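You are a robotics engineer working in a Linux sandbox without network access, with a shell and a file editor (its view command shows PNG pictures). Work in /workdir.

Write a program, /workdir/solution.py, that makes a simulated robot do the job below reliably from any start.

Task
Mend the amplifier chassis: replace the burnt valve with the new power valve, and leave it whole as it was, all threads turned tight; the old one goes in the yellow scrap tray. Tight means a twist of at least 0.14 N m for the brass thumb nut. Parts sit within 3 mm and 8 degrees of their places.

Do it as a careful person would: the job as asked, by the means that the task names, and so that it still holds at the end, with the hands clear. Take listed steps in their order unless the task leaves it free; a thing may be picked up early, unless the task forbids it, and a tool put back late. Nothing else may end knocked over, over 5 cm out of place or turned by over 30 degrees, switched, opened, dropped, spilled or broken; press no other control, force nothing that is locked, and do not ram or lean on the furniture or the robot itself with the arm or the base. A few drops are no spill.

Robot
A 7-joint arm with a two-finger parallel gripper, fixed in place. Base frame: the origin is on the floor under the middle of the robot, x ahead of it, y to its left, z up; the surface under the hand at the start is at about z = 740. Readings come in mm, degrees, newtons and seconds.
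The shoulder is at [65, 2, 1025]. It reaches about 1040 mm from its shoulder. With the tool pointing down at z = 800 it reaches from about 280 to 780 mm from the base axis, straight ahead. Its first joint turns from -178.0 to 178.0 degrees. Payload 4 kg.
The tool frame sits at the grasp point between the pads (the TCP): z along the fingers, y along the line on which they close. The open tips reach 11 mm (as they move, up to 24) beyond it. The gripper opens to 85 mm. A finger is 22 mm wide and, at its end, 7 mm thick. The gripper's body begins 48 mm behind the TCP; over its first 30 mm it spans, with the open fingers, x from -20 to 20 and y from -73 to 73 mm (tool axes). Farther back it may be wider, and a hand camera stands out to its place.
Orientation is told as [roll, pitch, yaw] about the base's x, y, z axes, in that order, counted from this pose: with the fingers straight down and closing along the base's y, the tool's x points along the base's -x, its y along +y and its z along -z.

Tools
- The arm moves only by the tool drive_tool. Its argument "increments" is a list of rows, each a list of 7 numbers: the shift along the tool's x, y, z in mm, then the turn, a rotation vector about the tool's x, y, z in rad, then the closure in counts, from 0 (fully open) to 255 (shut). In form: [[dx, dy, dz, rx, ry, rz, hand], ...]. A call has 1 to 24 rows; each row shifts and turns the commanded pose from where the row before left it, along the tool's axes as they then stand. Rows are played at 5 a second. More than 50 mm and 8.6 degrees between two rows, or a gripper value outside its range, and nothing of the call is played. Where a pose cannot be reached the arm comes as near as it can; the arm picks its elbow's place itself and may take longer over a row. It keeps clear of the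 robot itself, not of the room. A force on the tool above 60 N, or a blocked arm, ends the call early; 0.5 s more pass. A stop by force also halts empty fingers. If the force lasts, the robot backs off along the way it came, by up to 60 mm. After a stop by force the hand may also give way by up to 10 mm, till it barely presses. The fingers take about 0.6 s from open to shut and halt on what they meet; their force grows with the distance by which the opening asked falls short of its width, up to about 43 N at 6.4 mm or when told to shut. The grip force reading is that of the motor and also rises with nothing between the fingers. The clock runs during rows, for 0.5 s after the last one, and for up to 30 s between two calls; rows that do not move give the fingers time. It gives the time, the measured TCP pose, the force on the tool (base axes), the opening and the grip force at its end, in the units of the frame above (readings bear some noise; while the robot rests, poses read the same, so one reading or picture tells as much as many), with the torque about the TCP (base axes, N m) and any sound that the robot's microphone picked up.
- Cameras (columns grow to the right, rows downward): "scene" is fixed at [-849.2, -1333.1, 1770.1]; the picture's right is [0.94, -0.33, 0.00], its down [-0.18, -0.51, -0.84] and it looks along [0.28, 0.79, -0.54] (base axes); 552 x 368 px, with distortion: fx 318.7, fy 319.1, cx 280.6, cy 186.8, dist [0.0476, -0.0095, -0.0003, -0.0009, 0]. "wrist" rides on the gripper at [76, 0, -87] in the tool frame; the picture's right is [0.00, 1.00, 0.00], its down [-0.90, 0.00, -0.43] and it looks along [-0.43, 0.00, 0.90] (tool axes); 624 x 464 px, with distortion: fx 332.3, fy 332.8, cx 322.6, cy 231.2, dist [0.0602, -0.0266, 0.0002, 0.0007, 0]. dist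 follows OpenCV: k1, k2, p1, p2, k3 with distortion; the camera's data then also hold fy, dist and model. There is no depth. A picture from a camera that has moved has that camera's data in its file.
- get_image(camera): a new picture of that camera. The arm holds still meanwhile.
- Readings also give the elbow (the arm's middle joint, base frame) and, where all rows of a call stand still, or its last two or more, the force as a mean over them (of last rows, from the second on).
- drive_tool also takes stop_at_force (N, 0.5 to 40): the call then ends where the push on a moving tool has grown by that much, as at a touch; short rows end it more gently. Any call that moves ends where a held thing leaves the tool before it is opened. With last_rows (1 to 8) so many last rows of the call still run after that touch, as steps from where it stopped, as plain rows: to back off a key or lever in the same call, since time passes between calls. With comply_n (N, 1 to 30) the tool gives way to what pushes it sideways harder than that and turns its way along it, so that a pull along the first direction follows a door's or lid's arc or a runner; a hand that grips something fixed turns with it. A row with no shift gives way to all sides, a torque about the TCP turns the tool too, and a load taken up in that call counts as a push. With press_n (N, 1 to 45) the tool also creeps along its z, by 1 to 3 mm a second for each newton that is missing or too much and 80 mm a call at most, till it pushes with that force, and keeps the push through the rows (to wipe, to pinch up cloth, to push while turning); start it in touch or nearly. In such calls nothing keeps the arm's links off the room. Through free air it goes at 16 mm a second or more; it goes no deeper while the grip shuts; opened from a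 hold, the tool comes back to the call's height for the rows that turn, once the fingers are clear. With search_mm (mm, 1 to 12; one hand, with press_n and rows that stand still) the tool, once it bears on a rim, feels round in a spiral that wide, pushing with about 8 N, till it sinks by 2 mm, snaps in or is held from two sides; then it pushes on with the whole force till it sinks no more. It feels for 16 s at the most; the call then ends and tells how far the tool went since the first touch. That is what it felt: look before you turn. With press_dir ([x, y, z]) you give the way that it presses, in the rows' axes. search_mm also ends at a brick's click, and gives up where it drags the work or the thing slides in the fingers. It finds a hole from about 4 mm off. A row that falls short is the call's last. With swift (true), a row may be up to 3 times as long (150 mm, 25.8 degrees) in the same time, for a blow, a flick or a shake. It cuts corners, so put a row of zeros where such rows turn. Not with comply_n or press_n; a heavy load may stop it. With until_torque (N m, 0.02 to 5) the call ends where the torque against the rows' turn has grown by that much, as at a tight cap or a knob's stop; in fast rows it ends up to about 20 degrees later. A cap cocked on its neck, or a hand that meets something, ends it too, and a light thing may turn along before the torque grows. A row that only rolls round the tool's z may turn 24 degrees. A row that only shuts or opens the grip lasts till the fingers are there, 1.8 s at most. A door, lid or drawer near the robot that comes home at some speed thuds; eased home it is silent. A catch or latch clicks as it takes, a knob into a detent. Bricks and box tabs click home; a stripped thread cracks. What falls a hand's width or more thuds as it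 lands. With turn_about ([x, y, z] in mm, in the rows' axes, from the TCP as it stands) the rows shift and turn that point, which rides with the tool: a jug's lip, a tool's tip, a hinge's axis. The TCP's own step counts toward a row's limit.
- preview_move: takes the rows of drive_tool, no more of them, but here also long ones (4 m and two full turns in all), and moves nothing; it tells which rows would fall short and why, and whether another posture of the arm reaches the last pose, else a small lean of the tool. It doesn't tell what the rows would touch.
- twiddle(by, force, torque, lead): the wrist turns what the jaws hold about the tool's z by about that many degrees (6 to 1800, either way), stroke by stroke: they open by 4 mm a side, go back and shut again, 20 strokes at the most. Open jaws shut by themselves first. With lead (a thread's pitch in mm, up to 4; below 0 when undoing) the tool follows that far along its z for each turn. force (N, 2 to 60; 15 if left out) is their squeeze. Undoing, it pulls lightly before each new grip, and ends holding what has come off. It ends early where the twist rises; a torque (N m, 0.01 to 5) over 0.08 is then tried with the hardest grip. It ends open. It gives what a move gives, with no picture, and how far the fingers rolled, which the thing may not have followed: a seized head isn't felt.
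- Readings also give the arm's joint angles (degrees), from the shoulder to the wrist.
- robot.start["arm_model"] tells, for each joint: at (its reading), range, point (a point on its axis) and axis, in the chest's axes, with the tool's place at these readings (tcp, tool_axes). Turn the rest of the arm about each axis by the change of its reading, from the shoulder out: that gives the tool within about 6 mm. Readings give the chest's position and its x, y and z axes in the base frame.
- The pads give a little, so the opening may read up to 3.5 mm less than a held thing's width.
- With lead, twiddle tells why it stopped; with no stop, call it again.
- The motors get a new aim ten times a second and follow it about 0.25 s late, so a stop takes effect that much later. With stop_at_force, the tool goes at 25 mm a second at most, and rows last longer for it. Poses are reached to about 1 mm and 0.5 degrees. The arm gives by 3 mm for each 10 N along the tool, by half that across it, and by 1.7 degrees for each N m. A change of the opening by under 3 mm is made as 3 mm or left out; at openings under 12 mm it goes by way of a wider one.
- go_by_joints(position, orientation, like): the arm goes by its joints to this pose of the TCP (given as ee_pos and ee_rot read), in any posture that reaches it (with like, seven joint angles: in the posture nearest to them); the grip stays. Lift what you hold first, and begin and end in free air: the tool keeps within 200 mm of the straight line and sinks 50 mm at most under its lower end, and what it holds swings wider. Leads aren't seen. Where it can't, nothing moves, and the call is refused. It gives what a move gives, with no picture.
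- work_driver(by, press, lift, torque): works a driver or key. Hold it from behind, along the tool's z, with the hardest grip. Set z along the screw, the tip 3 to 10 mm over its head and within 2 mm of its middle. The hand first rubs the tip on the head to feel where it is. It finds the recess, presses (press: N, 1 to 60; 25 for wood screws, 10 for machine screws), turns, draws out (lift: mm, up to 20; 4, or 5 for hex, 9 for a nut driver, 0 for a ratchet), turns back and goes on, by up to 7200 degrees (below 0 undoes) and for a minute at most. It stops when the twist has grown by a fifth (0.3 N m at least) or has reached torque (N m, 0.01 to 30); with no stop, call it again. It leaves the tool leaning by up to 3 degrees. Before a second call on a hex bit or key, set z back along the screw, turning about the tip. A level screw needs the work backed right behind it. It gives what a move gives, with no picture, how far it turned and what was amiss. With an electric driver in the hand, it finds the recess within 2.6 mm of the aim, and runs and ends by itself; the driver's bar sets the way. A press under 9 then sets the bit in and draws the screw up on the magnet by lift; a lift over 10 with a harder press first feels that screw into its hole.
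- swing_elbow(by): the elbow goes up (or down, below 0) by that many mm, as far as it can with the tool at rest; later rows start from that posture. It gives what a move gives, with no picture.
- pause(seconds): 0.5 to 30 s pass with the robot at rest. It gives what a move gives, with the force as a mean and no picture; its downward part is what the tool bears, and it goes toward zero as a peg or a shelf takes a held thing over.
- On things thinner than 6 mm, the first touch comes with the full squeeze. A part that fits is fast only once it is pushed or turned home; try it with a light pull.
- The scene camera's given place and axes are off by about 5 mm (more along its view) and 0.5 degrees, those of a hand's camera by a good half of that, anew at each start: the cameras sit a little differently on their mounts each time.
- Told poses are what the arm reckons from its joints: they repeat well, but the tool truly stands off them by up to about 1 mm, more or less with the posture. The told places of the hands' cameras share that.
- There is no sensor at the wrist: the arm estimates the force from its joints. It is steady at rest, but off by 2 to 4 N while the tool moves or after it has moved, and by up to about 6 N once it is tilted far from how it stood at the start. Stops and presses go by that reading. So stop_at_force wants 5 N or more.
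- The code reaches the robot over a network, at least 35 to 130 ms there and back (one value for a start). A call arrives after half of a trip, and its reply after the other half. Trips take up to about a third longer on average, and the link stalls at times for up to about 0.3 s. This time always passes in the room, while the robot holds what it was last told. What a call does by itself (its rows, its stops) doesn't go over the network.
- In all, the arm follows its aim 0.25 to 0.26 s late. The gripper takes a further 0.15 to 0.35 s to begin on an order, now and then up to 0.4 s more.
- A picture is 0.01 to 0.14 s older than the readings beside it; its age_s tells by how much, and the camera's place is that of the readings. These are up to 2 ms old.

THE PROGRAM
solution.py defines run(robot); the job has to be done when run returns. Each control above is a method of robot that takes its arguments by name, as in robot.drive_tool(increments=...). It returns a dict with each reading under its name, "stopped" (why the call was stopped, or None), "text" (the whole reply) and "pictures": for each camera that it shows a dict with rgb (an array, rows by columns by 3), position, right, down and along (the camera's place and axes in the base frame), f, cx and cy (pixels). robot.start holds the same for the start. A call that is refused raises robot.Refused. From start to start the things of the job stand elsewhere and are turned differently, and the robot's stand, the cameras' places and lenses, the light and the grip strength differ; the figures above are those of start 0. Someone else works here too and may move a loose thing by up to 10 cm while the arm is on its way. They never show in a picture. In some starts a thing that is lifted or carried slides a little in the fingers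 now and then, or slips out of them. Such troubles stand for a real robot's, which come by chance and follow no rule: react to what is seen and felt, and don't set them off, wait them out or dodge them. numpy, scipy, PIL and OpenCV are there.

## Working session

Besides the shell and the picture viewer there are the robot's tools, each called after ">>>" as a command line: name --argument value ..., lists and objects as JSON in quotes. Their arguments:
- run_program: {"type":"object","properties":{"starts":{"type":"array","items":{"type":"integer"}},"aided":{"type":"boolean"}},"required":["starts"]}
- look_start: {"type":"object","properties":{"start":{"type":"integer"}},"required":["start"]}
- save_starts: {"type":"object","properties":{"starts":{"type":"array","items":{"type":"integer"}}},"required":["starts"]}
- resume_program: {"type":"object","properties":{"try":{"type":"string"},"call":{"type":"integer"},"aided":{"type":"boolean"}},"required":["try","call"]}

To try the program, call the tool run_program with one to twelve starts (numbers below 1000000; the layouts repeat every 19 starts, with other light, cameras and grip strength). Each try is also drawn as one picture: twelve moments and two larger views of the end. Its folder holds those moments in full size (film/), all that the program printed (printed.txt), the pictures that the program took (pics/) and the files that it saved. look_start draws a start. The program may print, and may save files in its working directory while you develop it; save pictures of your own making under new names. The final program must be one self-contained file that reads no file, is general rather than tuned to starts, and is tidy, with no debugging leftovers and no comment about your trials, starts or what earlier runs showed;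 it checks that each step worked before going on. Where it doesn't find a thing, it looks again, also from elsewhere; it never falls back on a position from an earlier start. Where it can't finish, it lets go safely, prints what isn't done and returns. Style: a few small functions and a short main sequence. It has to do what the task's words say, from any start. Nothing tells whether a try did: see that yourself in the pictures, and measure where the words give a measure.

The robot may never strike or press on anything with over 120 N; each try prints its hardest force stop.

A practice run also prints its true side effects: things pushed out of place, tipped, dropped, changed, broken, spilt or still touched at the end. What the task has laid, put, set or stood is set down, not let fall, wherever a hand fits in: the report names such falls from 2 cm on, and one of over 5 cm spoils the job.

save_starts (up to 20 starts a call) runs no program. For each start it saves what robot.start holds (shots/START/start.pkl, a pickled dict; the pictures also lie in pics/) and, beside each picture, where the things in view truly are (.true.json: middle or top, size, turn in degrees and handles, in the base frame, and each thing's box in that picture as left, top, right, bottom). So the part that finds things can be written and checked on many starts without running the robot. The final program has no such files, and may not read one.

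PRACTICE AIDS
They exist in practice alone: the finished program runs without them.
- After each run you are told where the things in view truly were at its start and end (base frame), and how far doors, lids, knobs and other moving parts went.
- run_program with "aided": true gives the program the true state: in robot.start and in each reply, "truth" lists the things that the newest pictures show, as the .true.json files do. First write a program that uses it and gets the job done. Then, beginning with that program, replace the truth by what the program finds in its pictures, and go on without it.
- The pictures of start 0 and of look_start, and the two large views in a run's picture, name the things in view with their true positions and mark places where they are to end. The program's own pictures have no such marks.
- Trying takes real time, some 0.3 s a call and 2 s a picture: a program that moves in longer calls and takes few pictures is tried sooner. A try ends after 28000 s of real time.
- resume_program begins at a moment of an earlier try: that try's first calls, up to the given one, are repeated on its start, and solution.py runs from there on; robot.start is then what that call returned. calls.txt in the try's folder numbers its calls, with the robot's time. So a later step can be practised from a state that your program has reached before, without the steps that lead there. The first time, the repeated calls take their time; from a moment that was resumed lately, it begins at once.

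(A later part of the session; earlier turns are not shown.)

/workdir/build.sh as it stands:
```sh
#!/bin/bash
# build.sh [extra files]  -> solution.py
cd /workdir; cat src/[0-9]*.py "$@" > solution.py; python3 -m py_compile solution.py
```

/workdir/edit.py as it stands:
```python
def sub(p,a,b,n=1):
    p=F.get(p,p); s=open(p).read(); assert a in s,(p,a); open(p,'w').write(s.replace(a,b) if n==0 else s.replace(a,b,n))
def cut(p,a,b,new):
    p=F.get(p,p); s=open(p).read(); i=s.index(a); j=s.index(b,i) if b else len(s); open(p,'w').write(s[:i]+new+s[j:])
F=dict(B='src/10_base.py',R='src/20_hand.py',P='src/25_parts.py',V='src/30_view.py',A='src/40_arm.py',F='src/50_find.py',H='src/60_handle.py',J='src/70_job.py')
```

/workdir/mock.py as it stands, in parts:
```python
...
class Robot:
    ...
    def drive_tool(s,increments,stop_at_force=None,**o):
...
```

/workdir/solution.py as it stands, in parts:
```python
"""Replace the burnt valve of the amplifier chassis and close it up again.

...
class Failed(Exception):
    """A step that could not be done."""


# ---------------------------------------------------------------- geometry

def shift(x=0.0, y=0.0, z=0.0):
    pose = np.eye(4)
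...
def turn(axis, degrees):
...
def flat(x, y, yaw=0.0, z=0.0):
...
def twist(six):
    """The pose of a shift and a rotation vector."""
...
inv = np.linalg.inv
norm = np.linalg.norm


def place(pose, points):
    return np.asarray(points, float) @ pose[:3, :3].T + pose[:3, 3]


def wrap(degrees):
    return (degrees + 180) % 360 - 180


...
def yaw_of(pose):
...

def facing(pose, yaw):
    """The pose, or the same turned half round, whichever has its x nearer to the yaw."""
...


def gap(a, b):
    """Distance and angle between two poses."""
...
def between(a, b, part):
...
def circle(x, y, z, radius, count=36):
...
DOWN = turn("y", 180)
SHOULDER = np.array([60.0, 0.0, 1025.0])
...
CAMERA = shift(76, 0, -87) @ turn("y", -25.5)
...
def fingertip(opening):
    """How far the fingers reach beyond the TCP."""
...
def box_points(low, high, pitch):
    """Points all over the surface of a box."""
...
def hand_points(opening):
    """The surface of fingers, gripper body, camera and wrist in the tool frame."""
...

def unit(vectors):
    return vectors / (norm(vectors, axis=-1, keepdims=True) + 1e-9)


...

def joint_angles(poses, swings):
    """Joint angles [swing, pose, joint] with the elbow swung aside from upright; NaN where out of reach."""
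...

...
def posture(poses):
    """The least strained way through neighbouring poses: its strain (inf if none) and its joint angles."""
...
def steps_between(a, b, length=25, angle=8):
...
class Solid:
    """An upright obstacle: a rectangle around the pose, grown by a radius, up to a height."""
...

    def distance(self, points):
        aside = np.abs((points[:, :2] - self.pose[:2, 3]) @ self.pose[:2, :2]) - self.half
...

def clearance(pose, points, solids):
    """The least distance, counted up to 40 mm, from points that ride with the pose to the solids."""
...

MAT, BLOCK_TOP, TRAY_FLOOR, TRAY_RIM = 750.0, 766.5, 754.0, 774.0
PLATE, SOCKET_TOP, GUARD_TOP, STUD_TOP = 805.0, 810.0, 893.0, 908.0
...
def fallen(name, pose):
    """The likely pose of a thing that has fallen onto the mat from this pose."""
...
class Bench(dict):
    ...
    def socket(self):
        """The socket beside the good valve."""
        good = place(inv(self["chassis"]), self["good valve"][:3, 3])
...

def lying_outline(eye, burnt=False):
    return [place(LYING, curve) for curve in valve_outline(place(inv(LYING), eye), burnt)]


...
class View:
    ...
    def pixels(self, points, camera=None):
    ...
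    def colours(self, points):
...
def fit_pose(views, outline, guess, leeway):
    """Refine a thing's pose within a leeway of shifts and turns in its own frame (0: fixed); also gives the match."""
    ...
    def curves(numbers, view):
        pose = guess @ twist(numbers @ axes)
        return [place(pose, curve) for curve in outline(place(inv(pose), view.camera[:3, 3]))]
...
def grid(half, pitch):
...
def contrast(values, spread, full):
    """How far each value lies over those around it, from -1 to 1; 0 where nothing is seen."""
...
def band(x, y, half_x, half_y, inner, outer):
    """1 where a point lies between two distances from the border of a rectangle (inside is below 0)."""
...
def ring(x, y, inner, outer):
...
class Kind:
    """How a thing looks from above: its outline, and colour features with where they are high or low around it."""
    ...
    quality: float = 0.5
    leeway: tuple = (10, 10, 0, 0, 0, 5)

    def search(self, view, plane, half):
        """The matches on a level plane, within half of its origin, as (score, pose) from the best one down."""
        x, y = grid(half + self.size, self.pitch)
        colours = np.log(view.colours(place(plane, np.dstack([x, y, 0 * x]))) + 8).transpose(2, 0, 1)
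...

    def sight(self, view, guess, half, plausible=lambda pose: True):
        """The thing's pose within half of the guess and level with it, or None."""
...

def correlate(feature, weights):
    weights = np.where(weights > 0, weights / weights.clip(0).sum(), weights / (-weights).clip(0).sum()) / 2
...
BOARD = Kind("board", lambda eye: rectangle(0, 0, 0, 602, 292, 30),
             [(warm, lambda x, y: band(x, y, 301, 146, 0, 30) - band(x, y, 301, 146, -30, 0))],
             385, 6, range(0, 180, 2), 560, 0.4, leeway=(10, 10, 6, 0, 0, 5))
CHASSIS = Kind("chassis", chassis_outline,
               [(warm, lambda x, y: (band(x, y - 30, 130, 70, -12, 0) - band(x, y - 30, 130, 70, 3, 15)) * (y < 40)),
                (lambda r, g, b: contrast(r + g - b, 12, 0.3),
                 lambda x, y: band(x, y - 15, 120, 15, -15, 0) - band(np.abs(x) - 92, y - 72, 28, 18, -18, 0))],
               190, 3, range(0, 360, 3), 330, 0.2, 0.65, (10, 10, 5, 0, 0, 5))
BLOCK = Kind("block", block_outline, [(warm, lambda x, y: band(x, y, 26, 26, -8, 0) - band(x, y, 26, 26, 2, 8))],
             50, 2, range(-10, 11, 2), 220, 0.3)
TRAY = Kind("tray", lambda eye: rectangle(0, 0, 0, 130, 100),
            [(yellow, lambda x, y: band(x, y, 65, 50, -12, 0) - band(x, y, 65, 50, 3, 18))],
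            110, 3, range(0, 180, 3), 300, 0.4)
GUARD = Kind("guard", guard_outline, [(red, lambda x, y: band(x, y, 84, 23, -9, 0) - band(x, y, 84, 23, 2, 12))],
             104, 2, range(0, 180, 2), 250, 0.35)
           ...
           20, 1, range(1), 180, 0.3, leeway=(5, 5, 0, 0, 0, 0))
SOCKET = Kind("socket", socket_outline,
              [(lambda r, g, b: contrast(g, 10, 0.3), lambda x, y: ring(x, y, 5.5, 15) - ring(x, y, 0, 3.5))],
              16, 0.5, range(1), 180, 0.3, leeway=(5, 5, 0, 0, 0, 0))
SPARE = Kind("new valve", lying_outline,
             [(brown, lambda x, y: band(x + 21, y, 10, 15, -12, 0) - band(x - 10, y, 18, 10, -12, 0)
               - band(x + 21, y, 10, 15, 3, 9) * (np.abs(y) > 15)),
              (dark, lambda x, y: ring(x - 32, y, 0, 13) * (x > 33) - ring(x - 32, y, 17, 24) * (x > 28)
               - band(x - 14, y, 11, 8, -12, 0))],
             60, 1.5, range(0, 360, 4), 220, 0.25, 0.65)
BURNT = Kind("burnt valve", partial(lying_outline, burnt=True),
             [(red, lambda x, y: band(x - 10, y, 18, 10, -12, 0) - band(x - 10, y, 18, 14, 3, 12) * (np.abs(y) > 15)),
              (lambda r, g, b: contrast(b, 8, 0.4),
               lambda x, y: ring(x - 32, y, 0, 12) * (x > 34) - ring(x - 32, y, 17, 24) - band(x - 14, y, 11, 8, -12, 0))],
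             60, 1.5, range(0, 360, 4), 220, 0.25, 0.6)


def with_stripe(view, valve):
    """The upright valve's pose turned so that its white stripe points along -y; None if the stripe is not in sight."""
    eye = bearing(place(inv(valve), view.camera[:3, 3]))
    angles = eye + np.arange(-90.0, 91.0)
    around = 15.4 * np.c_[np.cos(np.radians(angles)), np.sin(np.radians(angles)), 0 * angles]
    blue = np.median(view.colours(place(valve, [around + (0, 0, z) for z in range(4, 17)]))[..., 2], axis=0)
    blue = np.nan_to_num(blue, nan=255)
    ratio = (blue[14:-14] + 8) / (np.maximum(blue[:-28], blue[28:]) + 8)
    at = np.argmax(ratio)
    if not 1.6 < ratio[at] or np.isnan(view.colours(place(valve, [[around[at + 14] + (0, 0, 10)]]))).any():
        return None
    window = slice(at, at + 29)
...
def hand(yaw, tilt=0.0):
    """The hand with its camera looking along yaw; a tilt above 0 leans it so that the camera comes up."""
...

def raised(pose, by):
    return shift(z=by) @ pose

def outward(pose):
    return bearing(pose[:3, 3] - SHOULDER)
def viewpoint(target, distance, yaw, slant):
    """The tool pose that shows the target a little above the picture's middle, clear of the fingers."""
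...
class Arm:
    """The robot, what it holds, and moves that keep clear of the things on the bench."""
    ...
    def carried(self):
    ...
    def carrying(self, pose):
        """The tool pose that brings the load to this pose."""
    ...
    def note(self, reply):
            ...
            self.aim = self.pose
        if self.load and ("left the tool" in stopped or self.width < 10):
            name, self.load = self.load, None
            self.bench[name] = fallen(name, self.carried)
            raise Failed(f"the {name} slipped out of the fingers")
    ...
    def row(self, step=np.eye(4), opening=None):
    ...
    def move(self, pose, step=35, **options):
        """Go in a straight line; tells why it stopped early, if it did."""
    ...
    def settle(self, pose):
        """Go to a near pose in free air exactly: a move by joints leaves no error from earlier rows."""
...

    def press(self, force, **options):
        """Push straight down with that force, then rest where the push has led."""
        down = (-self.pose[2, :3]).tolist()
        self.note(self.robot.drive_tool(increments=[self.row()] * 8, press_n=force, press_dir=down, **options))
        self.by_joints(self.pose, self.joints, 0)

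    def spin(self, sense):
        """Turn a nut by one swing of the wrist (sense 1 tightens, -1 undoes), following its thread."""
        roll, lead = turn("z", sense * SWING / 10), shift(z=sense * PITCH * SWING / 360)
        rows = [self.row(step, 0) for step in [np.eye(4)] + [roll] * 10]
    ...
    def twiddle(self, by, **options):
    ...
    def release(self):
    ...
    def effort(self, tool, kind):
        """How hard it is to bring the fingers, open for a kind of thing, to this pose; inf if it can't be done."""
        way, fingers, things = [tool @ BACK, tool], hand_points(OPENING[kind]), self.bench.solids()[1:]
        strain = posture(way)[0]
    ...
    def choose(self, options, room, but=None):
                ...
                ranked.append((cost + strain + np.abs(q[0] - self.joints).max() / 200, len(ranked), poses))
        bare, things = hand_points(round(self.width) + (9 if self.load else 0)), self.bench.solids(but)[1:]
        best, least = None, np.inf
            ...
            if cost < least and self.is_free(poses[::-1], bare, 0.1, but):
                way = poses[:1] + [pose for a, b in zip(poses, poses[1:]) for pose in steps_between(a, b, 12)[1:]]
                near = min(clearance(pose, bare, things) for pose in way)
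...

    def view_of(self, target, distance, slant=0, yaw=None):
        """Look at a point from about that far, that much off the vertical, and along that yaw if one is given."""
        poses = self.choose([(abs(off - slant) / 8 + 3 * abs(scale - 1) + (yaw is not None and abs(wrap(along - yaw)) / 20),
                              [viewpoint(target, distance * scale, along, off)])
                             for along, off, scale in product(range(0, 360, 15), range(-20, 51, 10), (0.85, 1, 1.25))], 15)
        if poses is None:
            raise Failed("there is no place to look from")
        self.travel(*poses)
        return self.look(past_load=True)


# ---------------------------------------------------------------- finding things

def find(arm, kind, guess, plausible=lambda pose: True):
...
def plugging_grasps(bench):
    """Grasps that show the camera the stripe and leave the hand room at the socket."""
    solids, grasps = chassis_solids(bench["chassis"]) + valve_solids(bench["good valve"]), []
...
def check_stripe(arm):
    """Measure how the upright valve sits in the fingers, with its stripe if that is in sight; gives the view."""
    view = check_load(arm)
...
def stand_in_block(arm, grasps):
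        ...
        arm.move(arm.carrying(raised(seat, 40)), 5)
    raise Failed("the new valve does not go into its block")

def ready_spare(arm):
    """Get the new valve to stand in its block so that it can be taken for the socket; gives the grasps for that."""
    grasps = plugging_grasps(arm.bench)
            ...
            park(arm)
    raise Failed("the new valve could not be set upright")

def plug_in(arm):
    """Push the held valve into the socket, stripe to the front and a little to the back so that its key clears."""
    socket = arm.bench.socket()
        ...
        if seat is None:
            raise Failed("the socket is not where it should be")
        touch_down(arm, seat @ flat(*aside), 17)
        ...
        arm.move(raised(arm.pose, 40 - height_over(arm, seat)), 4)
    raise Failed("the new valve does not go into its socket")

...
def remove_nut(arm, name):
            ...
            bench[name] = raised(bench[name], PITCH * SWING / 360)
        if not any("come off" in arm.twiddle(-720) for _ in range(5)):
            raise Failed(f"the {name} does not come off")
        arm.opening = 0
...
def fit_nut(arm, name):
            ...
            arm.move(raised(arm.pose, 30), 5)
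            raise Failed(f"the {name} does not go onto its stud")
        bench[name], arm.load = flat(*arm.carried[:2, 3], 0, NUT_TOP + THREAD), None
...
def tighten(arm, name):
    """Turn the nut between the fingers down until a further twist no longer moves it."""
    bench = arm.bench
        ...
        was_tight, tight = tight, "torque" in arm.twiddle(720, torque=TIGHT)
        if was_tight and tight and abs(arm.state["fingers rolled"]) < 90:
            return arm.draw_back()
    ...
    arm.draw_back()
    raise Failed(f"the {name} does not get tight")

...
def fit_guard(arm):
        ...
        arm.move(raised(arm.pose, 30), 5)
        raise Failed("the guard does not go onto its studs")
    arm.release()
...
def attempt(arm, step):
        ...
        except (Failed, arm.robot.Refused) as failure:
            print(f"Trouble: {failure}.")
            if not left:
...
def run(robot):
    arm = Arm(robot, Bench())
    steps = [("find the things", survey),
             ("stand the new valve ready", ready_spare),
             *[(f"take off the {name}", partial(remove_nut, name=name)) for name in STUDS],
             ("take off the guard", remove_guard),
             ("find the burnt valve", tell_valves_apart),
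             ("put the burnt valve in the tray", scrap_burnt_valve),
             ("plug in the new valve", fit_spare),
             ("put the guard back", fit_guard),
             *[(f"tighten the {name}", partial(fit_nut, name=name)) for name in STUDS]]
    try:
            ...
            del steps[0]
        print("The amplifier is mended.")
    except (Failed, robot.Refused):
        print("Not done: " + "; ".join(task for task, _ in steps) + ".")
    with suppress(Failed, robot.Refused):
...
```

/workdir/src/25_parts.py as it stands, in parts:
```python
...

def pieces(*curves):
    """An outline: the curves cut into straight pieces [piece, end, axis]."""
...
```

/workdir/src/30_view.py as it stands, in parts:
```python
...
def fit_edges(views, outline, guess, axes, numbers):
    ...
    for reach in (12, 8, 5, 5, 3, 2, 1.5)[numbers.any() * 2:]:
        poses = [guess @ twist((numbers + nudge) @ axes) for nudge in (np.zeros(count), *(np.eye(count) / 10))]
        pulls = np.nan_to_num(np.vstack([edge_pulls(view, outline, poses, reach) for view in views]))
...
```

View /workdir/pics/a.png

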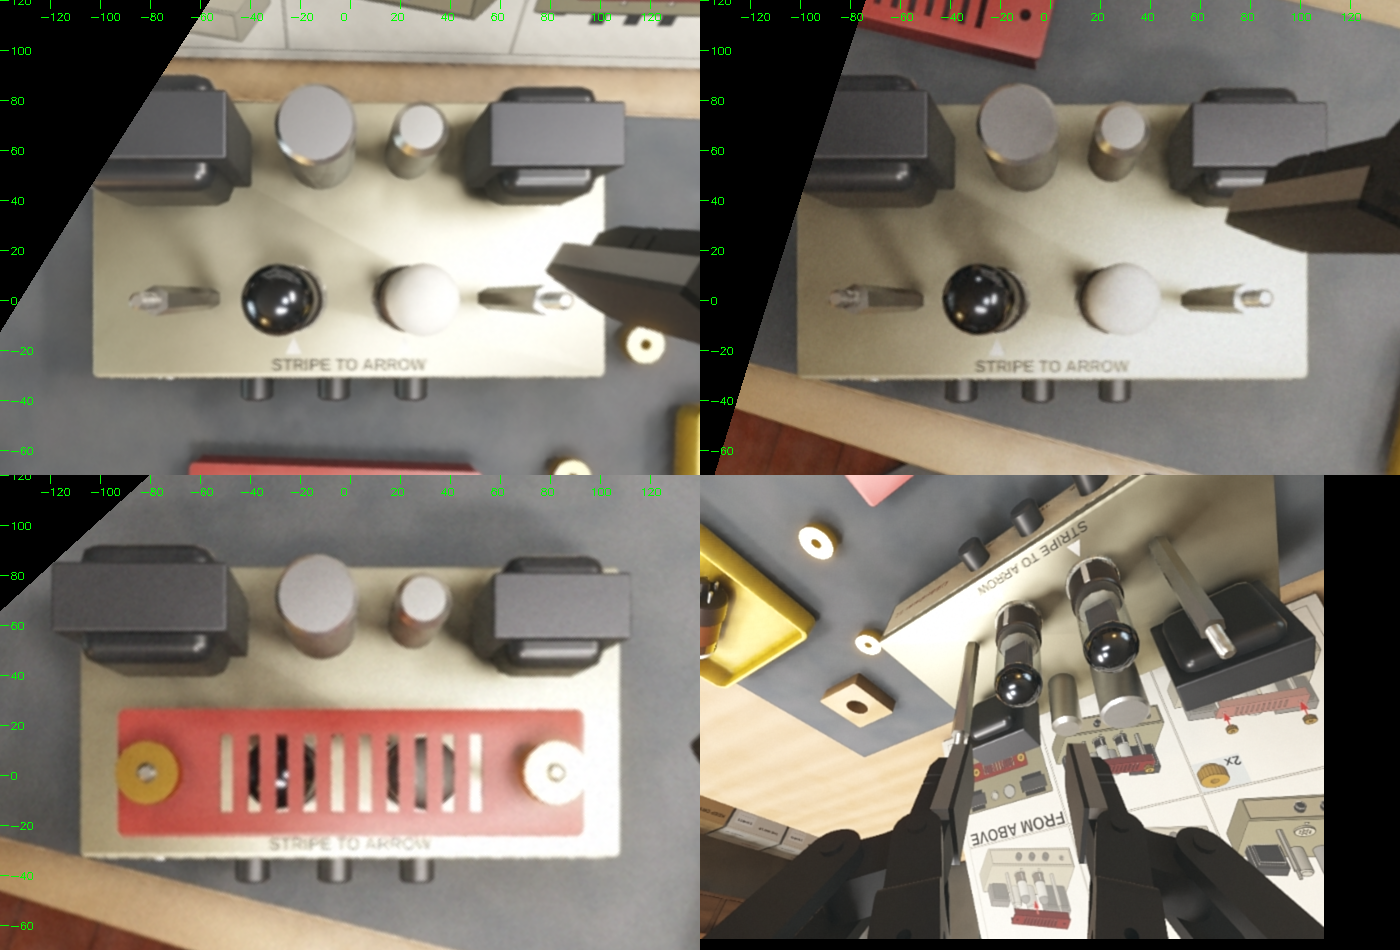

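```bash
cd /workdir && cat > ed3.py <<'EOF'
from edit import *
sub('B','''    """A step that could not be done."""
''','''    """A step that could not be done."""


class Missing(Failed):
    """A thing that is not to be found, or not to be reached where it lies."""
''')
sub('B','''def facing(''','''def tilt_of(pose):
    return np.degrees(np.arccos(np.clip(pose[2, 2], -1, 1)))


def raised(pose, by):
    return shift(z=by) @ pose


def nudged(pose, six):
    """The pose shifted along and turned about the base's axes, as laid through its origin."""
    return shift(*pose[:3, 3]) @ twist(six) @ shift(*-pose[:3, 3]) @ pose


def facing(''')
sub('B','''norm = np.linalg.norm
''','''norm = np.linalg.norm


def unit(vectors):
    return vectors / (norm(vectors, axis=-1, keepdims=True) + 1e-9)


def dot(a, b):
    return np.sum(a * b, axis=-1)
''')
cut('R','def unit(','def joint_angles','')
cut('A','def raised(','def outward','')
cut('R','    def distance(self','def clearance','''    def aside(self, points):
        out = np.abs((points[:, :2] - self.pose[:2, 3]) @ self.pose[:2, :2]) - self.half
        return norm(np.maximum(out, 0), axis=1) + np.minimum(out.max(axis=1), 0) - self.radius

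    def distance(self, points):
        aside, above = self.aside(points), points[:, 2] - self.top
        return np.where((aside > 0) & (above > 0), np.hypot(aside, above), np.maximum(aside, above))


''')
cut('P','MAT, BLOCK_TOP','def pieces','''TABLE, MAT, BLOCK_TOP, TRAY_FLOOR, TRAY_RIM = 740.0, 750.0, 766.5, 754.0, 774.0
PLATE, SOCKET_TOP, GUARD_TOP, STUD_TOP = 805.0, 810.0, 893.0, 908.0
GUARD_HEIGHT, NUT_HEIGHT = 17.0, 13.0
NUT_TOP = GUARD_TOP + NUT_HEIGHT
SOCKET_X = 28.0
STUDS = {"left nut": -70.0, "right nut": 70.0}
BLOCK_ON_BOARD = shift(205, 60, BLOCK_TOP - MAT)
CLEAR_HEIGHT = STUD_TOP + 25
BACK = shift(z=-55)
PITCH, THREAD, SWING, TIGHT = 1.0, 6.3, 239.0, 0.25

# Board and chassis have x to the right and y to the back; the chassis has its origin between the studs.
# Nut and guard have their origin in their top face. A valve has it under its base, z up, the stripe toward -y.
LYING = turn("y", 92) @ shift(z=-31)
PIN_HOLES = place(turn("z", 22.5), circle(0, 0, 0, 8.7, 8)[:8])
USUAL = {"guard": np.eye(4), "nut": np.eye(4), "valve": LYING}
RESTING = {"guard": GUARD_HEIGHT, "nut": NUT_HEIGHT, "valve": 15.1}
WIDTH = {"guard": 46, "nut": 21, "valve": 28}
OPENING = {"guard": 59, "nut": 34, "valve": 36}
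GRIP_HEIGHT = {"guard": 7, "nut": 13}
POINTS = {"guard": box_points((-84, -23, -GUARD_HEIGHT), (84, 23, 0), 12),
          "nut": np.vstack([circle(0, 0, z, r, 16) for z, r in ((0, 10.8), (-9, 10.8), (-NUT_HEIGHT, 6.5))]),
          "valve": np.vstack([circle(0, 0, z, r, 12) for z, r in
                              ((-14, 4), (-10, 10), (0, 15.4), (21, 15.4), (35, 14), (50, 14), (64, 14), (76, 5))])}


def kind_of(name):
    return name.split()[-1]


def is_upright(pose):
    return tilt_of(pose) < 45


def askew(name, pose):
    """By how much a thing is tilted from the way it usually lies."""
    return abs(tilt_of(pose) - tilt_of(USUAL[kind_of(name)]))


def lowest(name, pose):
    return place(pose, POINTS[kind_of(name)])[:, 2].min()


def board_solids(board):
    """The mat, and the leaflet that leans back behind it."""
    leaflet = [Solid(board @ shift(12, 275 + 19 * i), (225, 105), 780 + 33 * i) for i in range(8)]
    return [Solid(board, (303, 148), MAT), *leaflet]


def block_solids(block):
    return [Solid(block, (23, 23), BLOCK_TOP, 3)]


def chassis_solids(chassis):
    """Body, knobs and transformers; cans, posts and studs."""
    boxes = [(0, 30, (130, 70), PLATE), (0, -48, (105, 10), 792), (-86, 72, (38, 29), 867), (90, 72, (33, 28), 862)]
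    rounds = [(-14, 72, 863, 17.5), (30, 72, 857, 11.5),
              *[(x, 0, top, radius) for x in STUDS.values() for top, radius in ((GUARD_TOP, 5.5), (STUD_TOP, 3.5))]]
    return ([Solid(chassis @ shift(x, y), half, top) for x, y, half, top in boxes]
            + [Solid(chassis @ shift(x, y), (0, 0), top, radius) for x, y, top, radius in rounds])


def tray_solids(tray):
    return ([Solid(tray, (65, 50), TRAY_FLOOR)]
            + [Solid(tray @ shift(x=x), (2, 50), TRAY_RIM) for x in (-63, 63)]
            + [Solid(tray @ shift(y=y), (65, 2), TRAY_RIM) for y in (-48, 48)])


def part_solids(kind, radius, pose):
    """The ground plan of a part that lies anyhow, with its corners rounded."""
    points = place(pose, POINTS[kind])
    middle, size, yaw = cv2.minAreaRect(np.float32(points[:, :2]))
    return [Solid(flat(*middle, yaw), np.maximum(np.array(size) / 2 - radius, 0), points[:, 2].max(), radius)]


class Bench(dict):
    """The poses of the things, by name, as last seen or left."""
    shapes = {"board": board_solids, "block": block_solids, "tray": tray_solids, "chassis": chassis_solids,
              "guard": partial(part_solids, "guard", 0), "nut": partial(part_solids, "nut", 11),
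              "valve": partial(part_solids, "valve", 15.5)}

    def solids(self, but=None):
        return [Solid(np.eye(4), (2000, 2000), TABLE)] + [
            solid for name, pose in self.items() if name != but for solid in self.shapes[kind_of(name)](pose)]

    def things(self, but=None):
        """The solids that stand over the mat."""
        return [solid for solid in self.solids(but) if solid.top > MAT]

    def buried(self, starts, ends, but=None):
        """For straight lines, the length that lies within things."""
        points = np.linspace(starts, ends, 41)[1:]
        inside = np.any([solid.distance(points.reshape(-1, 3)) < -1 for solid in self.solids(but)], axis=0)
        return inside.reshape(points.shape[:-1]).mean(axis=0) * norm(points[-1] - starts, axis=-1)

    def rest(self, name, pose, below=np.inf):
        """A part's pose let straight down, or up, onto whatever is lower than that height."""
        points = place(pose, POINTS[kind_of(name)])
        return raised(pose, max(np.max(solid.top - points[solid.aside(points) < 0, 2], initial=-np.inf)
                                for solid in self.solids(name) if solid.top < max(below, TABLE + 1)))

    def on_chassis(self, x, height):
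        return self["chassis"] @ shift(x, 0, height - PLATE)

    def seat(self, name):
        """Where a part sits on the chassis; for a valve, the socket beside the good one."""
        if kind_of(name) == "valve":
            good = place(inv(self["chassis"]), self["good valve"][:3, 3])
            return self.on_chassis(-SOCKET_X * np.sign(good[0]), SOCKET_TOP)
        return self.on_chassis(0, GUARD_TOP) if name == "guard" else self.on_chassis(STUDS[name], NUT_TOP)

    def is_mounted(self, name):
        """Whether a part is on its seat, or a nut at least on its stud."""
        off = self[name][:3, 3] - self.seat(name)[:3, 3]
        return norm(off[:2]) < 4 and abs(off[2]) < (THREAD + 3 if name in STUDS else 4) and tilt_of(self[name]) < 10


''')
cut('P','\n\ndef lying_outline',None,'')

sub('V','[guess @ twist((numbers + nudge) @ axes) for nudge in','[nudged(guess, (numbers + nudge) @ axes) for nudge in')
sub('V','pose = guess @ twist(numbers @ axes)','pose = nudged(guess, numbers @ axes)')
sub('V','''    leeway: tuple = (10, 10, 0, 0, 0, 5)
''','''    leeway: tuple = (10, 10, 0, 0, 0, 5)
    rests: tuple = ()
''')
cut('V','    def search(self','        x, y = grid(half','''    def search(self, view, plane, half):
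        """The matches on a level plane, within half of its origin, as (score, pose) from the best one down."""
''')
cut('V','    def sight(self','def correlate','''    def matches(self, view, plane, half):
        return islice(takewhile(lambda match: match[0] > self.least, self.search(view, plane, half)), 12)

    def sight(self, view, guess, half):
        """The thing's pose within half of the guess and level with it, or None."""
        best, most = None, 0
        for score, pose in islice(self.matches(view, guess, half), 4):
            pose = facing(pose, yaw_of(guess)) if self.yaws.stop == 180 else pose
            pose, quality = fit_pose([view], self.outline, [pose], self.leeway)
            pose[2, 3] = guess[2, 3]
            if quality > self.quality and score + quality > most:
                best, most = pose, score + quality
        return best


''')
cut('V','GUARD = Kind','def with_stripe','''SOCKET = Kind("socket", socket_outline,
              [(lambda r, g, b: contrast(g, 10, 0.3), lambda x, y: ring(x, y, 5.5, 15) - ring(x, y, 0, 3.5))],
              16, 0.5, range(1), 180, 0.3, leeway=(5, 5, 0, 0, 0, 0))
GUARD = Kind("guard", guard_outline, [(red, lambda x, y: band(x, y, 84, 23, -9, 0) - band(x, y, 84, 23, 2, 12))],
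             104, 2, range(0, 180, 2), 250, 0.25, 0.6,
             rests=tuple(turn("y", pitch) @ turn("x", roll) @ shift(z=GUARD_HEIGHT / 2)
                         for pitch in range(-45, 46, 15) for roll in (0, 90, 180, 270)))
NUT = Kind("nut", nut_outline, [(yellow, lambda x, y: ring(x, y, 4, 10.5) - ring(x, y, 12.5, 18))],
           20, 1, range(1), 180, 0.3, 0.6, (5, 5, 0, 0, 0, 0),
           tuple(turn("z", yaw) @ turn("y", tilt) @ shift(z=NUT_HEIGHT / 2)
                 for yaw, tilt in [(0, 0), (0, 180), *product(range(0, 360, 30), (47, 90))]))
VALVE_RESTS = tuple(turn("y", pitch) @ LYING for pitch in range(-39, 40, 13))
SPARE = Kind("new valve", valve_outline,
             [(brown, lambda x, y: band(x + 21, y, 10, 15, -12, 0) - band(x - 10, y, 18, 10, -12, 0)
               - band(x + 21, y, 10, 15, 3, 9) * (np.abs(y) > 15)),
              (dark, lambda x, y: ring(x - 32, y, 0, 13) * (x > 33) - ring(x - 32, y, 17, 24) * (x > 28)
               - band(x - 14, y, 11, 8, -12, 0))],
             60, 1.5, range(0, 360, 4), 220, 0.25, 0.65, rests=VALVE_RESTS)
BURNT = Kind("burnt valve", partial(valve_outline, burnt=True),
             [(red, lambda x, y: band(x - 10, y, 18, 10, -12, 0) - band(x - 10, y, 18, 14, 3, 12) * (np.abs(y) > 15)),
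              (lambda r, g, b: contrast(b, 8, 0.4), lambda x, y: ring(x - 32, y, 0, 12) * (x > 34)
               - ring(x - 32, y, 17, 24) - band(x - 14, y, 11, 8, -12, 0))],
             60, 1.5, range(0, 360, 4), 220, 0.25, 0.6, rests=VALVE_RESTS)
PARTS = {"guard": GUARD, "new valve": SPARE, "burnt valve": BURNT, **dict.fromkeys(STUDS, NUT)}


''')

sub('A','self.bench[name] = fallen(name, self.carried)','self.bench[name] = self.bench.rest(name, self.carried)')
sub('A','or self.width < 10):','or self.width < 7):')
sub('A','self.bench.solids()[1:]','self.bench.things()')
sub('A','self.bench.solids(but)[1:]','self.bench.things(but)')
cut('A','    def view_of(',None,'''    def view_of(self, target, distance, slant=0, yaw=None):
        """Look at a point from about that far, that much off the vertical, and along that yaw if one is given."""
        sights = list(product(range(0, 360, 15), range(-20, 51, 10), (0.85, 1, 1.25)))
        poses = np.array([viewpoint(target, distance * scale, along, off) for along, off, scale in sights])
        hidden = self.bench.buried(target, (poses @ CAMERA)[:, :3, 3])
        costs = [abs(off - slant) / 8 + 3 * abs(scale - 1) + (0 if yaw is None else abs(wrap(along - yaw)) / 20)
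                 for along, off, scale in sights]
        poses = self.choose(zip(costs + hidden / 15, poses[:, None]), 15)
        if poses is None:
            raise Failed("there is no place to look from")
        self.travel(*poses)
        return self.look(past_load=True)
''')
sub('A','way = poses[:1] + [pose for','way = [poses[0]] + [pose for')
EOF
python3 ed3.py && cat > src/50_find.py <<'EOF'


# ---------------------------------------------------------------- finding things

def lookouts(arm, pose, distance):
    """Views (view, place looked at, distance): close over a pose, from farther off and other sides, then all over."""
    places = [(pose, scale * distance, slant, side)
              for scale, slant, side in ((1, 0, None), (1.7, 0, 90), (1.7, 20, -90), (2, 20, 180))]
    places += [(arm.bench["board"] @ shift(x, y), 380, 0, None)
               for x, y in ((0, -90), (220, -40), (220, 100), (0, 120), (-220, 100), (-220, -40))]
    for where, far, slant, side in places:
        yield arm.view_of(where[:3, 3], far, slant, side and outward(where) + side), where, far


def is_close(view, pose, distance):
    """Whether a view shows a place from near by and near its middle."""
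    x, y, z = place(inv(view.camera), pose[:3, 3])
    return z < 1.4 * distance and np.hypot(x, y + 0.14 * z) < z / 5


def find(arm, kind, guess):
    """Look for a thing that stands level on the board."""
    for view, where, far in lookouts(arm, guess, kind.distance):
        pose = kind.sight(view, flat(*where[:2, 3], yaw_of(guess), guess[2, 3]), 0.6 * far)
        if pose is not None and not is_close(view, pose, kind.distance):
            pose = kind.sight(arm.view_of(pose[:3, 3], kind.distance), pose, 30)
        if pose is not None:
            return pose
    raise Failed(f"the {kind.name} was not found")


def find_board(arm):
    """Look around for the grey board; gives a view of it."""
    view, first = arm.look(), outward(arm.pose)
    for side in sorted(range(-120, 121, 40), key=lambda side: abs(side - first)):
        for _ in range(3):
            score, guess = next(BOARD.search(view, shift(z=MAT), 850))
            if score < 0.25:
                break
            view = arm.view_of(guess[:3, 3], BOARD.distance)
            board = BOARD.sight(view, guess, 60)
            if board is not None:
                arm.bench["board"] = facing(board, outward(board) - 90)
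                return view
        view = arm.view_of(place(flat(*SHOULDER[:2], side), (550, 0, MAT)), BOARD.distance)
    raise Failed("the board was not found")


def find_chassis(arm):
    """Find the chassis again, in case it has been moved with all that is on it."""
    bench = arm.bench
    old, new = bench["chassis"], find(arm, CHASSIS, bench["chassis"])
    if gap(old, new)[0] > 3 or gap(old, new)[1] > 1.5:
        bench.update({name: new @ inv(old) @ pose for name, pose in bench.items() if pose[2, 3] > PLATE - 1})


def find_tray(arm):
    arm.bench["tray"] = find(arm, TRAY, arm.bench["tray"])


def calibrate(arm):
    """Work out the camera's mounting error and the chassis' exact pose from views of the two nuts."""
    bench = arm.bench
    near = min(map(bench.seat, STUDS), key=lambda pose: norm(pose[:2, 3]))
    views = [arm.view_of(bench.on_chassis(0, NUT_TOP)[:3, 3], GUARD.distance)]
    for side, height in ((60, 140), (60, 55), (-60, 55), (-120, 110)):
        arm.travel(shift(*near[:3, 3]) @ shift(z=height) @ hand(outward(near) + side))
        views.append(arm.look())
    seen = [(view, x, NUT.sight(view, bench.seat(name), 18)) for view in views for name, x in STUDS.items()]
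    seen = [(view, x, view.pixels(nut[:3, 3])) for view, x, nut in seen if nut is not None]

    def misses(numbers):
        chassis = bench.on_chassis(0, NUT_TOP) @ flat(*numbers[6:])
        return np.concatenate([view.pixels(place(chassis, (x, 0, 0)), view.told @ twist(numbers[:6])) - pixel
                               for view, x, pixel in seen] + [numbers[:3] / 6, numbers[3:6] / 0.6])

    fit = least_squares(misses, np.zeros(9), loss="soft_l1")
    if len(seen) < 5 or len({x for _, x, _ in seen}) < 2 or np.median(np.abs(fit.fun)) > 1:
        raise Failed("the nuts were not seen well enough")
    arm.mount, bench["chassis"] = fit.x[:6], bench["chassis"] @ flat(*fit.x[6:])


def survey(arm):
    """Find board, chassis, tray and block."""
    bench = arm.bench
    bench.clear()
    view = find_board(arm)
    _, guess = next(GUARD.search(view, raised(bench["board"], GUARD_TOP - MAT), 300))
    bench["chassis"] = find(arm, CHASSIS, raised(guess, PLATE - GUARD_TOP))
    bench["guard"] = bench.seat("guard")
    calibrate(arm)
    bench.update({name: bench.seat(name) for name in ("guard", *STUDS)})
    bench["good valve"], bench["burnt valve"] = (bench.on_chassis(x, SOCKET_TOP) for x in (-SOCKET_X, SOCKET_X))
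    _, bench["tray"] = next(TRAY.search(view, raised(bench["board"], 20), 380))
    bench["block"] = bench["new valve"] = bench["board"] @ BLOCK_ON_BOARD


def tell_valves_apart(arm):
    """The burnt valve is the one with a milky instead of a black dome."""
    bench, names = arm.bench, ("burnt valve", "good valve")
    dome = np.array([circle(0, 0, 64.2 + 11.9 * np.cos(a), 13.7 * np.sin(a), 12) for a in (0.2, 0.4, 0.6, 0.8)])
    for slant in (0, 20, 30):
        view = arm.view_of(bench.on_chassis(0, GUARD_TOP)[:3, 3], 200, slant)
        shades = [np.median(view.colours(place(bench[name], dome)).min(axis=2)) + 10 for name in names]
        if max(shades) > 1.8 * min(shades):
            bench["good valve"], bench["burnt valve"] = (bench[names[i]] for i in np.argsort(shades))
            return
    raise Failed("neither valve looks burnt")


# ---------------------------------------------------------------- finding loose parts

def seen_resting(bench, name, view, pose, below):
    """A part's pose moved along the line of sight till it rests on what is lower than that height."""
    for _ in range(2):
        ray = pose[:3, 3] - view.camera[:3, 3]
        pose = shift(*ray / ray[2] * (bench.rest(name, pose, below) - pose)[2, 3]) @ pose
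    return pose


def spotted(bench, name, view, where, half):
    """Where a view shows a part on the board, the plate or higher up: (level pose, floor there), likeliest first."""
    kind, found = kind_of(name), []
    for floor in (floor for floor in (MAT, PLATE, GUARD_TOP) if floor < view.camera[2, 3] - 90):
        for score, pose in PARTS[name].matches(view, flat(*where[:2, 3], 0, floor + RESTING[kind]), half):
            lying = seen_resting(bench, name, view, pose @ USUAL[kind], floor + 10)
            pose = lying @ inv(USUAL[kind])
            x, y, _ = place(inv(bench["board"]), pose[:3, 3])
            if (abs(x) < 420 and abs(y) < 200 and lowest(name, lying) > floor - 45
                    and bench.buried(pose[:3, 3], view.camera[:3, 3], name) < 5):
                found.append((-score, len(found), pose, floor))
    return [match[2:] for match in sorted(found)]


def examine(arm, name, view, guess, floor):
    """The exact pose of a part spotted in a close view, or None; one that lies askew takes a second view."""
    bench, kind, usual = arm.bench, PARTS[name], USUAL[kind_of(name)]
    seat = facing(bench.seat(name), yaw_of(guess))
    seats = [seat] if norm(seat[:2, 3] - guess[:2, 3]) < 15 and floor > PLATE else []
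    pose, quality = fit_pose([view], kind.outline, [*seats, guess @ usual], kind.leeway)
    if quality > kind.quality + 0.2:
        return pose
    guesses = [seen_resting(bench, name, view, guess @ rest, below) for below in (floor + 10, np.inf) for rest in kind.rests]
    guesses = list({each.round().tobytes(): each for each in guesses}.values())
    aside = arm.view_of(guess[:3, 3], kind.distance, 30)
    pose, quality = fit_pose([view, aside], kind.outline, guesses, (5, 5, 8, 8, 8, 8))
    if askew(name, pose) < 8:
        level = pose @ inv(usual)
        pose = flat(*level[:2, 3], yaw_of(level), level[2, 3]) @ usual
    rested = bench.rest(name, pose, lowest(name, pose) + 5)
    return None if quality < kind.quality else rested if gap(pose, rested)[0] < 5 else pose


def find_lying(arm, name):
    """Find a part on the board, beside it or on the chassis, whichever way up it lies."""
    bench, distance, usual = arm.bench, PARTS[name].distance, USUAL[kind_of(name)]
    last = bench[name]
    for view, where, far in lookouts(arm, last @ inv(usual), distance):
        for guess, floor in spotted(bench, name, view, where, 0.7 * far)[:2]:
            close, bench[name] = view, guess @ usual
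            if not is_close(view, guess, distance):
                close = arm.view_of(guess[:3, 3], distance)
            for guess, floor in spotted(bench, name, close, guess, distance / 5)[:1]:
                pose = examine(arm, name, close, guess, floor)
                if pose is not None:
                    return pose
        bench[name] = last
    raise Missing(f"the {name} was not found")


def sight(view, name, pose):
    """The exact pose of a part that should rest at about this one."""
    leeway = (3, 3, 0, 0, 0, 0 if is_upright(pose) and name != "guard" else 3)
    seen, quality = fit_pose([view], PARTS[name].outline, [pose], leeway)
    if quality < 0.5:
        raise Failed(f"the {name} is not where it should be")
    return seen


def find_in_socket(arm, name):
    """The pose of a valve that stands in the free socket, be it only half in; None if it does not."""
    socket = arm.bench.seat(name)
    views = [arm.view_of(place(socket, (0, 0, 40)), 170, 35, yaw_of(socket) + side) for side in (50, 130)]
    leaning = [socket @ flat(0, 0, yaw, 9) @ turn("y", 14) for yaw in range(0, 360, 45)]
    valve, quality = fit_pose(views, PARTS[name].outline, [socket, raised(socket, 10), *leaning], (2, 2, 3, 3, 3, 0))
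    return valve if quality > 0.55 else None


def find_in_block(arm):
    """The pose of the new valve, turned by its stripe, if it stands in its block; None if it does not."""
    block, stripe, valve = arm.bench["block"], yaw_of(arm.bench["new valve"]) + 90, None
    for yaw in sorted(outward(block) + np.array([15, 115, -115]), key=lambda yaw: abs(wrap(yaw - stripe))):
        view = arm.view_of(place(block, (0, 0, 25)), 180, 40, yaw)
        score, seen = next(BLOCK.search(view, block, 20))
        with suppress(Failed):
            valve = sight(view, "new valve", seen if score > BLOCK.least else block)
            striped = with_stripe(view, valve)
            if striped is not None:
                return striped
        if valve is None:
            return None
    return flat(*valve[:2, 3], outward(block) + 90, BLOCK_TOP)


def is_over(pose, seat):
    return is_upright(pose) and norm(pose[:2, 3] - seat[:2, 3]) < 30


def locate(arm, name):
    """Find a part again, beginning where it was last."""
    bench, pose = arm.bench, None
    if name == "new valve" and is_over(bench[name], bench["block"]):
        pose = find_in_block(arm)
    elif kind_of(name) == "valve" and is_over(bench[name], bench.seat(name)):
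        pose = find_in_socket(arm, name)
    bench[name] = find_lying(arm, name) if pose is None else pose
EOF
cat > src/60_handle.py <<'EOF'


# ---------------------------------------------------------------- ways to hold a part

def top_grasp(name, yaw):
    """The hand straight over a nut or the guard."""
    return shift(z=GRIP_HEIGHT[kind_of(name)]) @ hand(yaw)


def valve_grasp(along, side, lean):
    """The hand on a valve: that far up, the camera that far round from the stripe, leaning off the valve's axis."""
    return shift(z=along) @ hand(90 + side, -lean) @ shift(z=-15)


def stands_up(grasp):
    """Whether a valve in this grasp can be set upright with the hand well over the bench."""
    return grasp[2, 2] < -0.55 and grasp[2, 0] < 0 and grasp[2, 3] > 40


def set_down(name, held, most=78):
    """A held part's pose over a floor at the origin, as near to how it usually lies as the hand can lean."""
    kind, up = kind_of(name), held[:3, 2]
    if kind == "valve":
        up = unit(up * up[2] - (0, 0, 1))
    leans = np.linspace(min(most, np.degrees(np.arccos(np.clip(-up[2], -1, 1)))), 0, 14)
    axis = unit(np.cross(up, (0, 0, -1)))
    ups = Rotation.from_rotvec(-leans[:, None] * axis, degrees=True).apply((0, 0, -1))
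    part = (place(held, POINTS[kind]) @ ups.T).min(axis=0)
    fingers = (hand_points(OPENING[kind] - 4) @ ups.T).min(axis=0) - 1.5
    best = np.argmax(np.minimum(fingers - part, -5))
    pose = DOWN @ twist(np.r_[0, 0, 0, leans[best] * axis]) @ held
    return shift(*-place(pose, POINTS[kind]).mean(axis=0)[:2], -min(part[best], fingers[best])) @ pose


def grip_lines(kind):
    """Where the fingers can close on a part, in its frame: (cost, point, direction)."""
    across = circle(0, 0, 0, 1, 28)[:14]
    if kind == "guard":
        return [(abs(x) / 30 + 2 * way[2], (x, 0, -8.5), way) for x in range(-72, 73, 18) for way in np.eye(3)[1:]]
    if kind == "nut":
        return [(0, (0, 0, -4.5), way) for way in across] + [(2, (0, 0, -6.5), np.eye(3)[2])]
    return [(abs(along - 46) / 10, (0, 0, along), way) for along in (10, 32, 38, 44, 50, 56, 62) for way in across]


def pinches(name, pose):
    """Tool poses (cost, pose) that close on a part where it lies, as deep as its floor lets the fingers go."""
    kind = kind_of(name)
    fingers, tip, floor = hand_points(WIDTH[kind]), fingertip(WIDTH[kind]), lowest(name, pose) + 1.2
    for (cost, point, way), flip in product(grip_lines(kind), (1, -1)):
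        point, y = place(pose, point), flip * pose[:3, :3] @ way
        if abs(y[2]) > 0.46:
            continue
        z, over = unit(y * y[2] - (0, 0, 1)), shift(*point)
        over[:3, :3] = np.c_[np.cross(y, z), y, z]
        for lean in (0, -12, 12, -25, 25, -37, 37, -47, 47, -58, 58):
            tool = over @ turn("y", lean) @ shift(z=-10 - abs(lean) / 7.5)
            tool = raised(tool, max(0, floor - place(tool, fingers)[:, 2].min()))
            x, _, depth = place(inv(tool), point)
            if abs(x) < 9.5 and depth < tip - 1.5 and place(inv(tool) @ pose, POINTS[kind])[:, 2].min() > -44:
                yield cost + 4 * abs(y[2]) + (lean / 50) ** 2 + max(0, depth - tip + 6) / 2, tool


def loose_grasps(name, pose):
    """Grasps (cost, tool pose in the part's frame) of a part that lies anyhow; the cheap ones can set it right."""
    for cost, tool in pinches(name, pose):
        grasp = inv(pose) @ tool
        if name == "new valve":
            yield cost + (((180 - tilt_of(grasp)) / 50) ** 2 if stands_up(grasp) else 10), grasp
        else:
            yield cost + askew(name, set_down(name, inv(grasp))) / 8, grasp


# ---------------------------------------------------------------- taking and setting down

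def plan_grasp(arm, name, grasps):
    """Open the fingers for a part; gives the way to the best of the grasps (cost, tool pose in its frame), or None."""
    part = arm.bench[name]
    arm.grip(OPENING[kind_of(name)])
    return arm.choose([(cost, [part @ grasp @ BACK, part @ grasp]) for cost, grasp in grasps], 1.5, name)


def reach_for(arm, name, grasps):
    """Bring the open fingers round a part, making sure on the way that it is still there."""
    bench = arm.bench
    poses = plan_grasp(arm, name, grasps)
    if poses is None:
        raise Missing(f"the {name} is out of reach")
    grasp = inv(bench[name]) @ poses[1]
    arm.travel(*poses)
    first = sight(arm.look(), name, bench[name])
    arm.settle(between(first @ grasp, first @ grasp @ BACK, 0.7))
    bench[name] = sight(arm.look(), name, first)
    if gap(first, bench[name])[0] > 3:
        raise Failed(f"the {name} has moved")
    if arm.move(bench[name] @ grasp, 5, stop_at_force=10) and gap(arm.pose, bench[name] @ grasp)[0] > 3:
        arm.draw_back()
        raise Failed(f"the fingers met something on their way to the {name}")


def take(arm, name, grasps):
    """Grip a part and lift it straight off its place."""
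    reach_for(arm, name, grasps)
    opened = arm.opening
    width = np.ptp(place(inv(arm.pose) @ arm.bench[name], POINTS[kind_of(name)])[:, 1])
    arm.grip(0)
    if not -7 < arm.width - width < 2.5:
        arm.grip(opened)
        arm.draw_back()
        raise Failed(f"the {name} is not between the fingers")
    arm.hold(name, arm.bench[name])
    lift(arm)


def lift(arm):
    name, start = arm.load, arm.aim
    if arm.move(raised(start, 25), 4, stop_at_force=38):
        arm.move(start, 4, stop_at_force=10)
        arm.release()
        raise Failed(f"the {name} does not come free")


def check_load(arm):
    """Measure how the upright load sits in the fingers, down which it may have slid; gives the view."""
    view, name = arm.look(), arm.load
    leeway = {"nut": (0.5, 0.5, 4, 0, 0, 0), "guard": (2, 2, 3, 1, 1, 1), "valve": (2, 2, 3, 1.5, 1.5, 1.5)}
    guesses = [raised(arm.carried, -slid) for slid in range(0, 25, 6)]
    pose, quality = fit_pose([view], PARTS[name].outline, guesses, leeway[kind_of(name)])
    if quality < 0.5:
        raise Failed(f"the {name} is not seen in the fingers")
    arm.hold(name, pose)
    return view


def hover(arm, places, height=40, room=0.5):
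    """Carry the load to that height over the best of the places (cost, pose); gives that place."""
    tools = [(cost, arm.carrying(pose)) for cost, pose in places]
    poses = arm.choose([(cost, [raised(tool, height), tool, tool @ BACK]) for cost, tool in tools], room)
    if poses is None:
        raise Failed(f"no place for the {arm.load} is in reach")
    arm.travel(*poses)
    return poses[1] @ arm.held


def height_over(arm, seat):
    return arm.carried[2, 3] - seat[2, 3]


def put_down(arm, places):
    """Set the load down on the best of the places."""
    seat = hover(arm, places, 30, 4.5)
    for _ in range(3):
        arm.move(arm.carrying(raised(seat, -5)), 4, stop_at_force=7)
        if height_over(arm, seat) < 6:
            break
    if height_over(arm, seat) > 20:
        raise Failed(f"something is in the way of the {arm.load}")
    arm.release()


def touch_down(arm, seat, start):
    """Lower the load from a height over its seat until it touches."""
    arm.settle(arm.carrying(raised(seat, start)))
    arm.move(arm.carrying(raised(seat, -3)), 2, stop_at_force=7)


def lower(arm, seat, start, enough):
    """Lower the load onto its seat, feeling for the way in if it stops short; tells if it is in."""
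    touch_down(arm, seat, start)
    if height_over(arm, seat) > enough:
        arm.press(10, search_mm=3)
    return height_over(arm, seat) <= enough


def open_places(bench, kind):
    """Level poses (cost, pose) on the mat where a kind of part lies free; better near the robot and off the edge."""
    plan, things = place(USUAL[kind], POINTS[kind]) * (1, 1, 0), bench.things()
    for y, x, yaw in product(range(-110, 111, 20), range(-280, 281, 20), range(0, 360, 30)):
        inside = np.min((305, 150) - np.abs(place(flat(x, y, yaw), plan)[:, :2]))
        spot = bench["board"] @ flat(x, y, yaw)
        room = min(inside, clearance(spot, plan, things)) if inside > 10 else 0
        if room > 10:
            far = max(0, norm(spot[:2, 3] - SHOULDER[:2]) - 550)
            yield far / 50 + (40 - room) / 10 + max(0, -70 - y) / 40, spot


def free_spots(arm, name, tool, held):
    """Poses (cost, pose) to which a part is soon carried from this tool pose, and where it can be taken again."""
    kind, rest = kind_of(name), set_down(name, held)
    again = sorted(loose_grasps(name, rest), key=lambda option: option[0])[:4]
    costs, spots = zip(*[(cost, spot @ rest) for cost, spot in open_places(arm.bench, kind)], (np.inf, rest))
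    start, ends = (tool @ held)[:3, 3], np.array(spots)[:, :3, 3]
    crossing = arm.bench.buried(np.r_[start[:2], PLATE - 5], ends * (1, 1, 0) + (0, 0, PLATE - 5), name)
    turns = np.array([gap(tool, spot @ inv(held))[1] for spot in spots])
    costs = costs + norm(ends - start, axis=1) / 100 + crossing / 40 + turns / 100 + 1.5 * (turns > 50)
    for i in np.argsort(costs)[:-1]:
        if np.isfinite(arm.effort(spots[i] @ inv(held), kind)):
            effort = min(cost - again[0][0] + arm.effort(spots[i] @ grasp, kind) for cost, grasp in again)
            if np.isfinite(effort):
                yield costs[i] + effort, spots[i]


def park(arm):
    """Set the load down on a free part of the mat; a nut so that it leaves the best place to the guard."""
    bench = arm.bench
    spots = list(islice(free_spots(arm, arm.load, arm.pose, arm.held), 250))
    if arm.load in STUDS and bench.is_mounted("guard"):
        grasp = min(guard_grasps(bench), key=lambda option: option[0])[1]
        wanted = islice(free_spots(arm, "guard", bench["guard"] @ grasp, inv(grasp)), 60)
        for _, kept in sorted(wanted, key=lambda option: option[0])[:1]:
            kept = part_solids("guard", 0, kept)
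            spots = [(cost - min(20, clearance(spot, POINTS["nut"], kept)), spot) for cost, spot in spots]
    put_down(arm, spots)


def lay_out(arm, name, grasps):
    """See to it that a nut or the guard, unless it is mounted, lies on the mat where grasps(bench) can take it."""
    bench = arm.bench
    for _ in range(5):
        locate(arm, name)
        on_mat = askew(name, bench[name]) < 1 and abs(lowest(name, bench[name]) - MAT) < 2
        if bench.is_mounted(name) or on_mat and plan_grasp(arm, name, grasps(bench)) is not None:
            return
        take(arm, name, loose_grasps(name, bench[name]))
        park(arm)
    raise Failed(f"the {name} could not be laid the right way up")
EOF
cat > src/70_job.py <<'EOF'


# ---------------------------------------------------------------- the new valve

def standing_grasps(sides):
    return [(abs(side) / 20 + abs(lean - 20) / 15 + (along - 46) / 8, valve_grasp(along, side, lean))
            for side in sides for lean in (15, 20, 25, 35, 45) for along in (46, 50, 54, 58)]


def plugging_grasps(bench):
    """Grasps that show the camera the stripe and leave the hand room at the socket."""
    solids = chassis_solids(bench["chassis"]) + Bench.shapes["valve"](bench["good valve"])
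    fingers, grasps = hand_points(OPENING["valve"]), []
    for cost, grasp in standing_grasps(range(-50, 51, 10)):
        tool = bench.seat("new valve") @ grasp
        room = min(clearance(pose, fingers, solids) for pose in steps_between(tool, tool @ BACK, 14))
        if room > 2.5:
            grasps.append((cost + posture([raised(tool, 40), tool])[0] + 0.6 * max(0, 6 - room), grasp))
    return [(cost, grasp) for cost, grasp in grasps if np.isfinite(cost)]


def check_stripe(arm):
    """Measure how the upright valve sits in the fingers, with its stripe if that is in sight; gives the view."""
    view = check_load(arm)
    striped = with_stripe(view, arm.carried)
    if striped is not None:
        arm.hold(arm.load, striped)
    return view


def stand_in_block(arm):
    """Stand the held valve in its block, turned as far as the arm allows to where it is easily taken for the socket."""
    block, grasps = arm.bench["block"], sorted(plugging_grasps(arm.bench), key=lambda option: option[0])[:50]
    places = [flat(*block[:2, 3], yaw, BLOCK_TOP) for yaw in range(0, 360, 10)]
    hover(arm, [(0, pose) for pose in places], 45)
    check_stripe(arm)
    efforts = [(min(cost + arm.effort(pose @ grasp, "valve") for cost, grasp in grasps), pose) for pose in places]
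    seat = hover(arm, [(min(cost + gap(pose, other)[1] / 4 for cost, other in efforts), pose) for pose in places], 45)
    for _ in range(3):
        seen = BLOCK.sight(check_load(arm), block, 12)
        arm.bench["block"] = block = block if seen is None else seen
        seat[:2, 3] = block[:2, 3]
        if lower(arm, seat, 18, 4):
            return arm.release()
        arm.move(arm.carrying(raised(seat, 45)), 5)
    raise Failed("the new valve does not go into its block")


def put_by(arm):
    """Free the hand: the new valve goes into its block if it can, anything else onto the mat."""
    if arm.load == "new valve" and stands_up(inv(arm.held)):
        with suppress(Failed):
            stand_in_block(arm)
    if arm.load:
        park(arm)


def ready_spare(arm):
    """Get the new valve to stand in its block so that it can be taken for the socket; gives the grasps for that."""
    bench, name = arm.bench, "new valve"
    grasps = plugging_grasps(bench)
    for _ in range(8):
        locate(arm, name)
        if is_over(bench[name], bench["block"]) and plan_grasp(arm, name, grasps) is not None:
            return grasps
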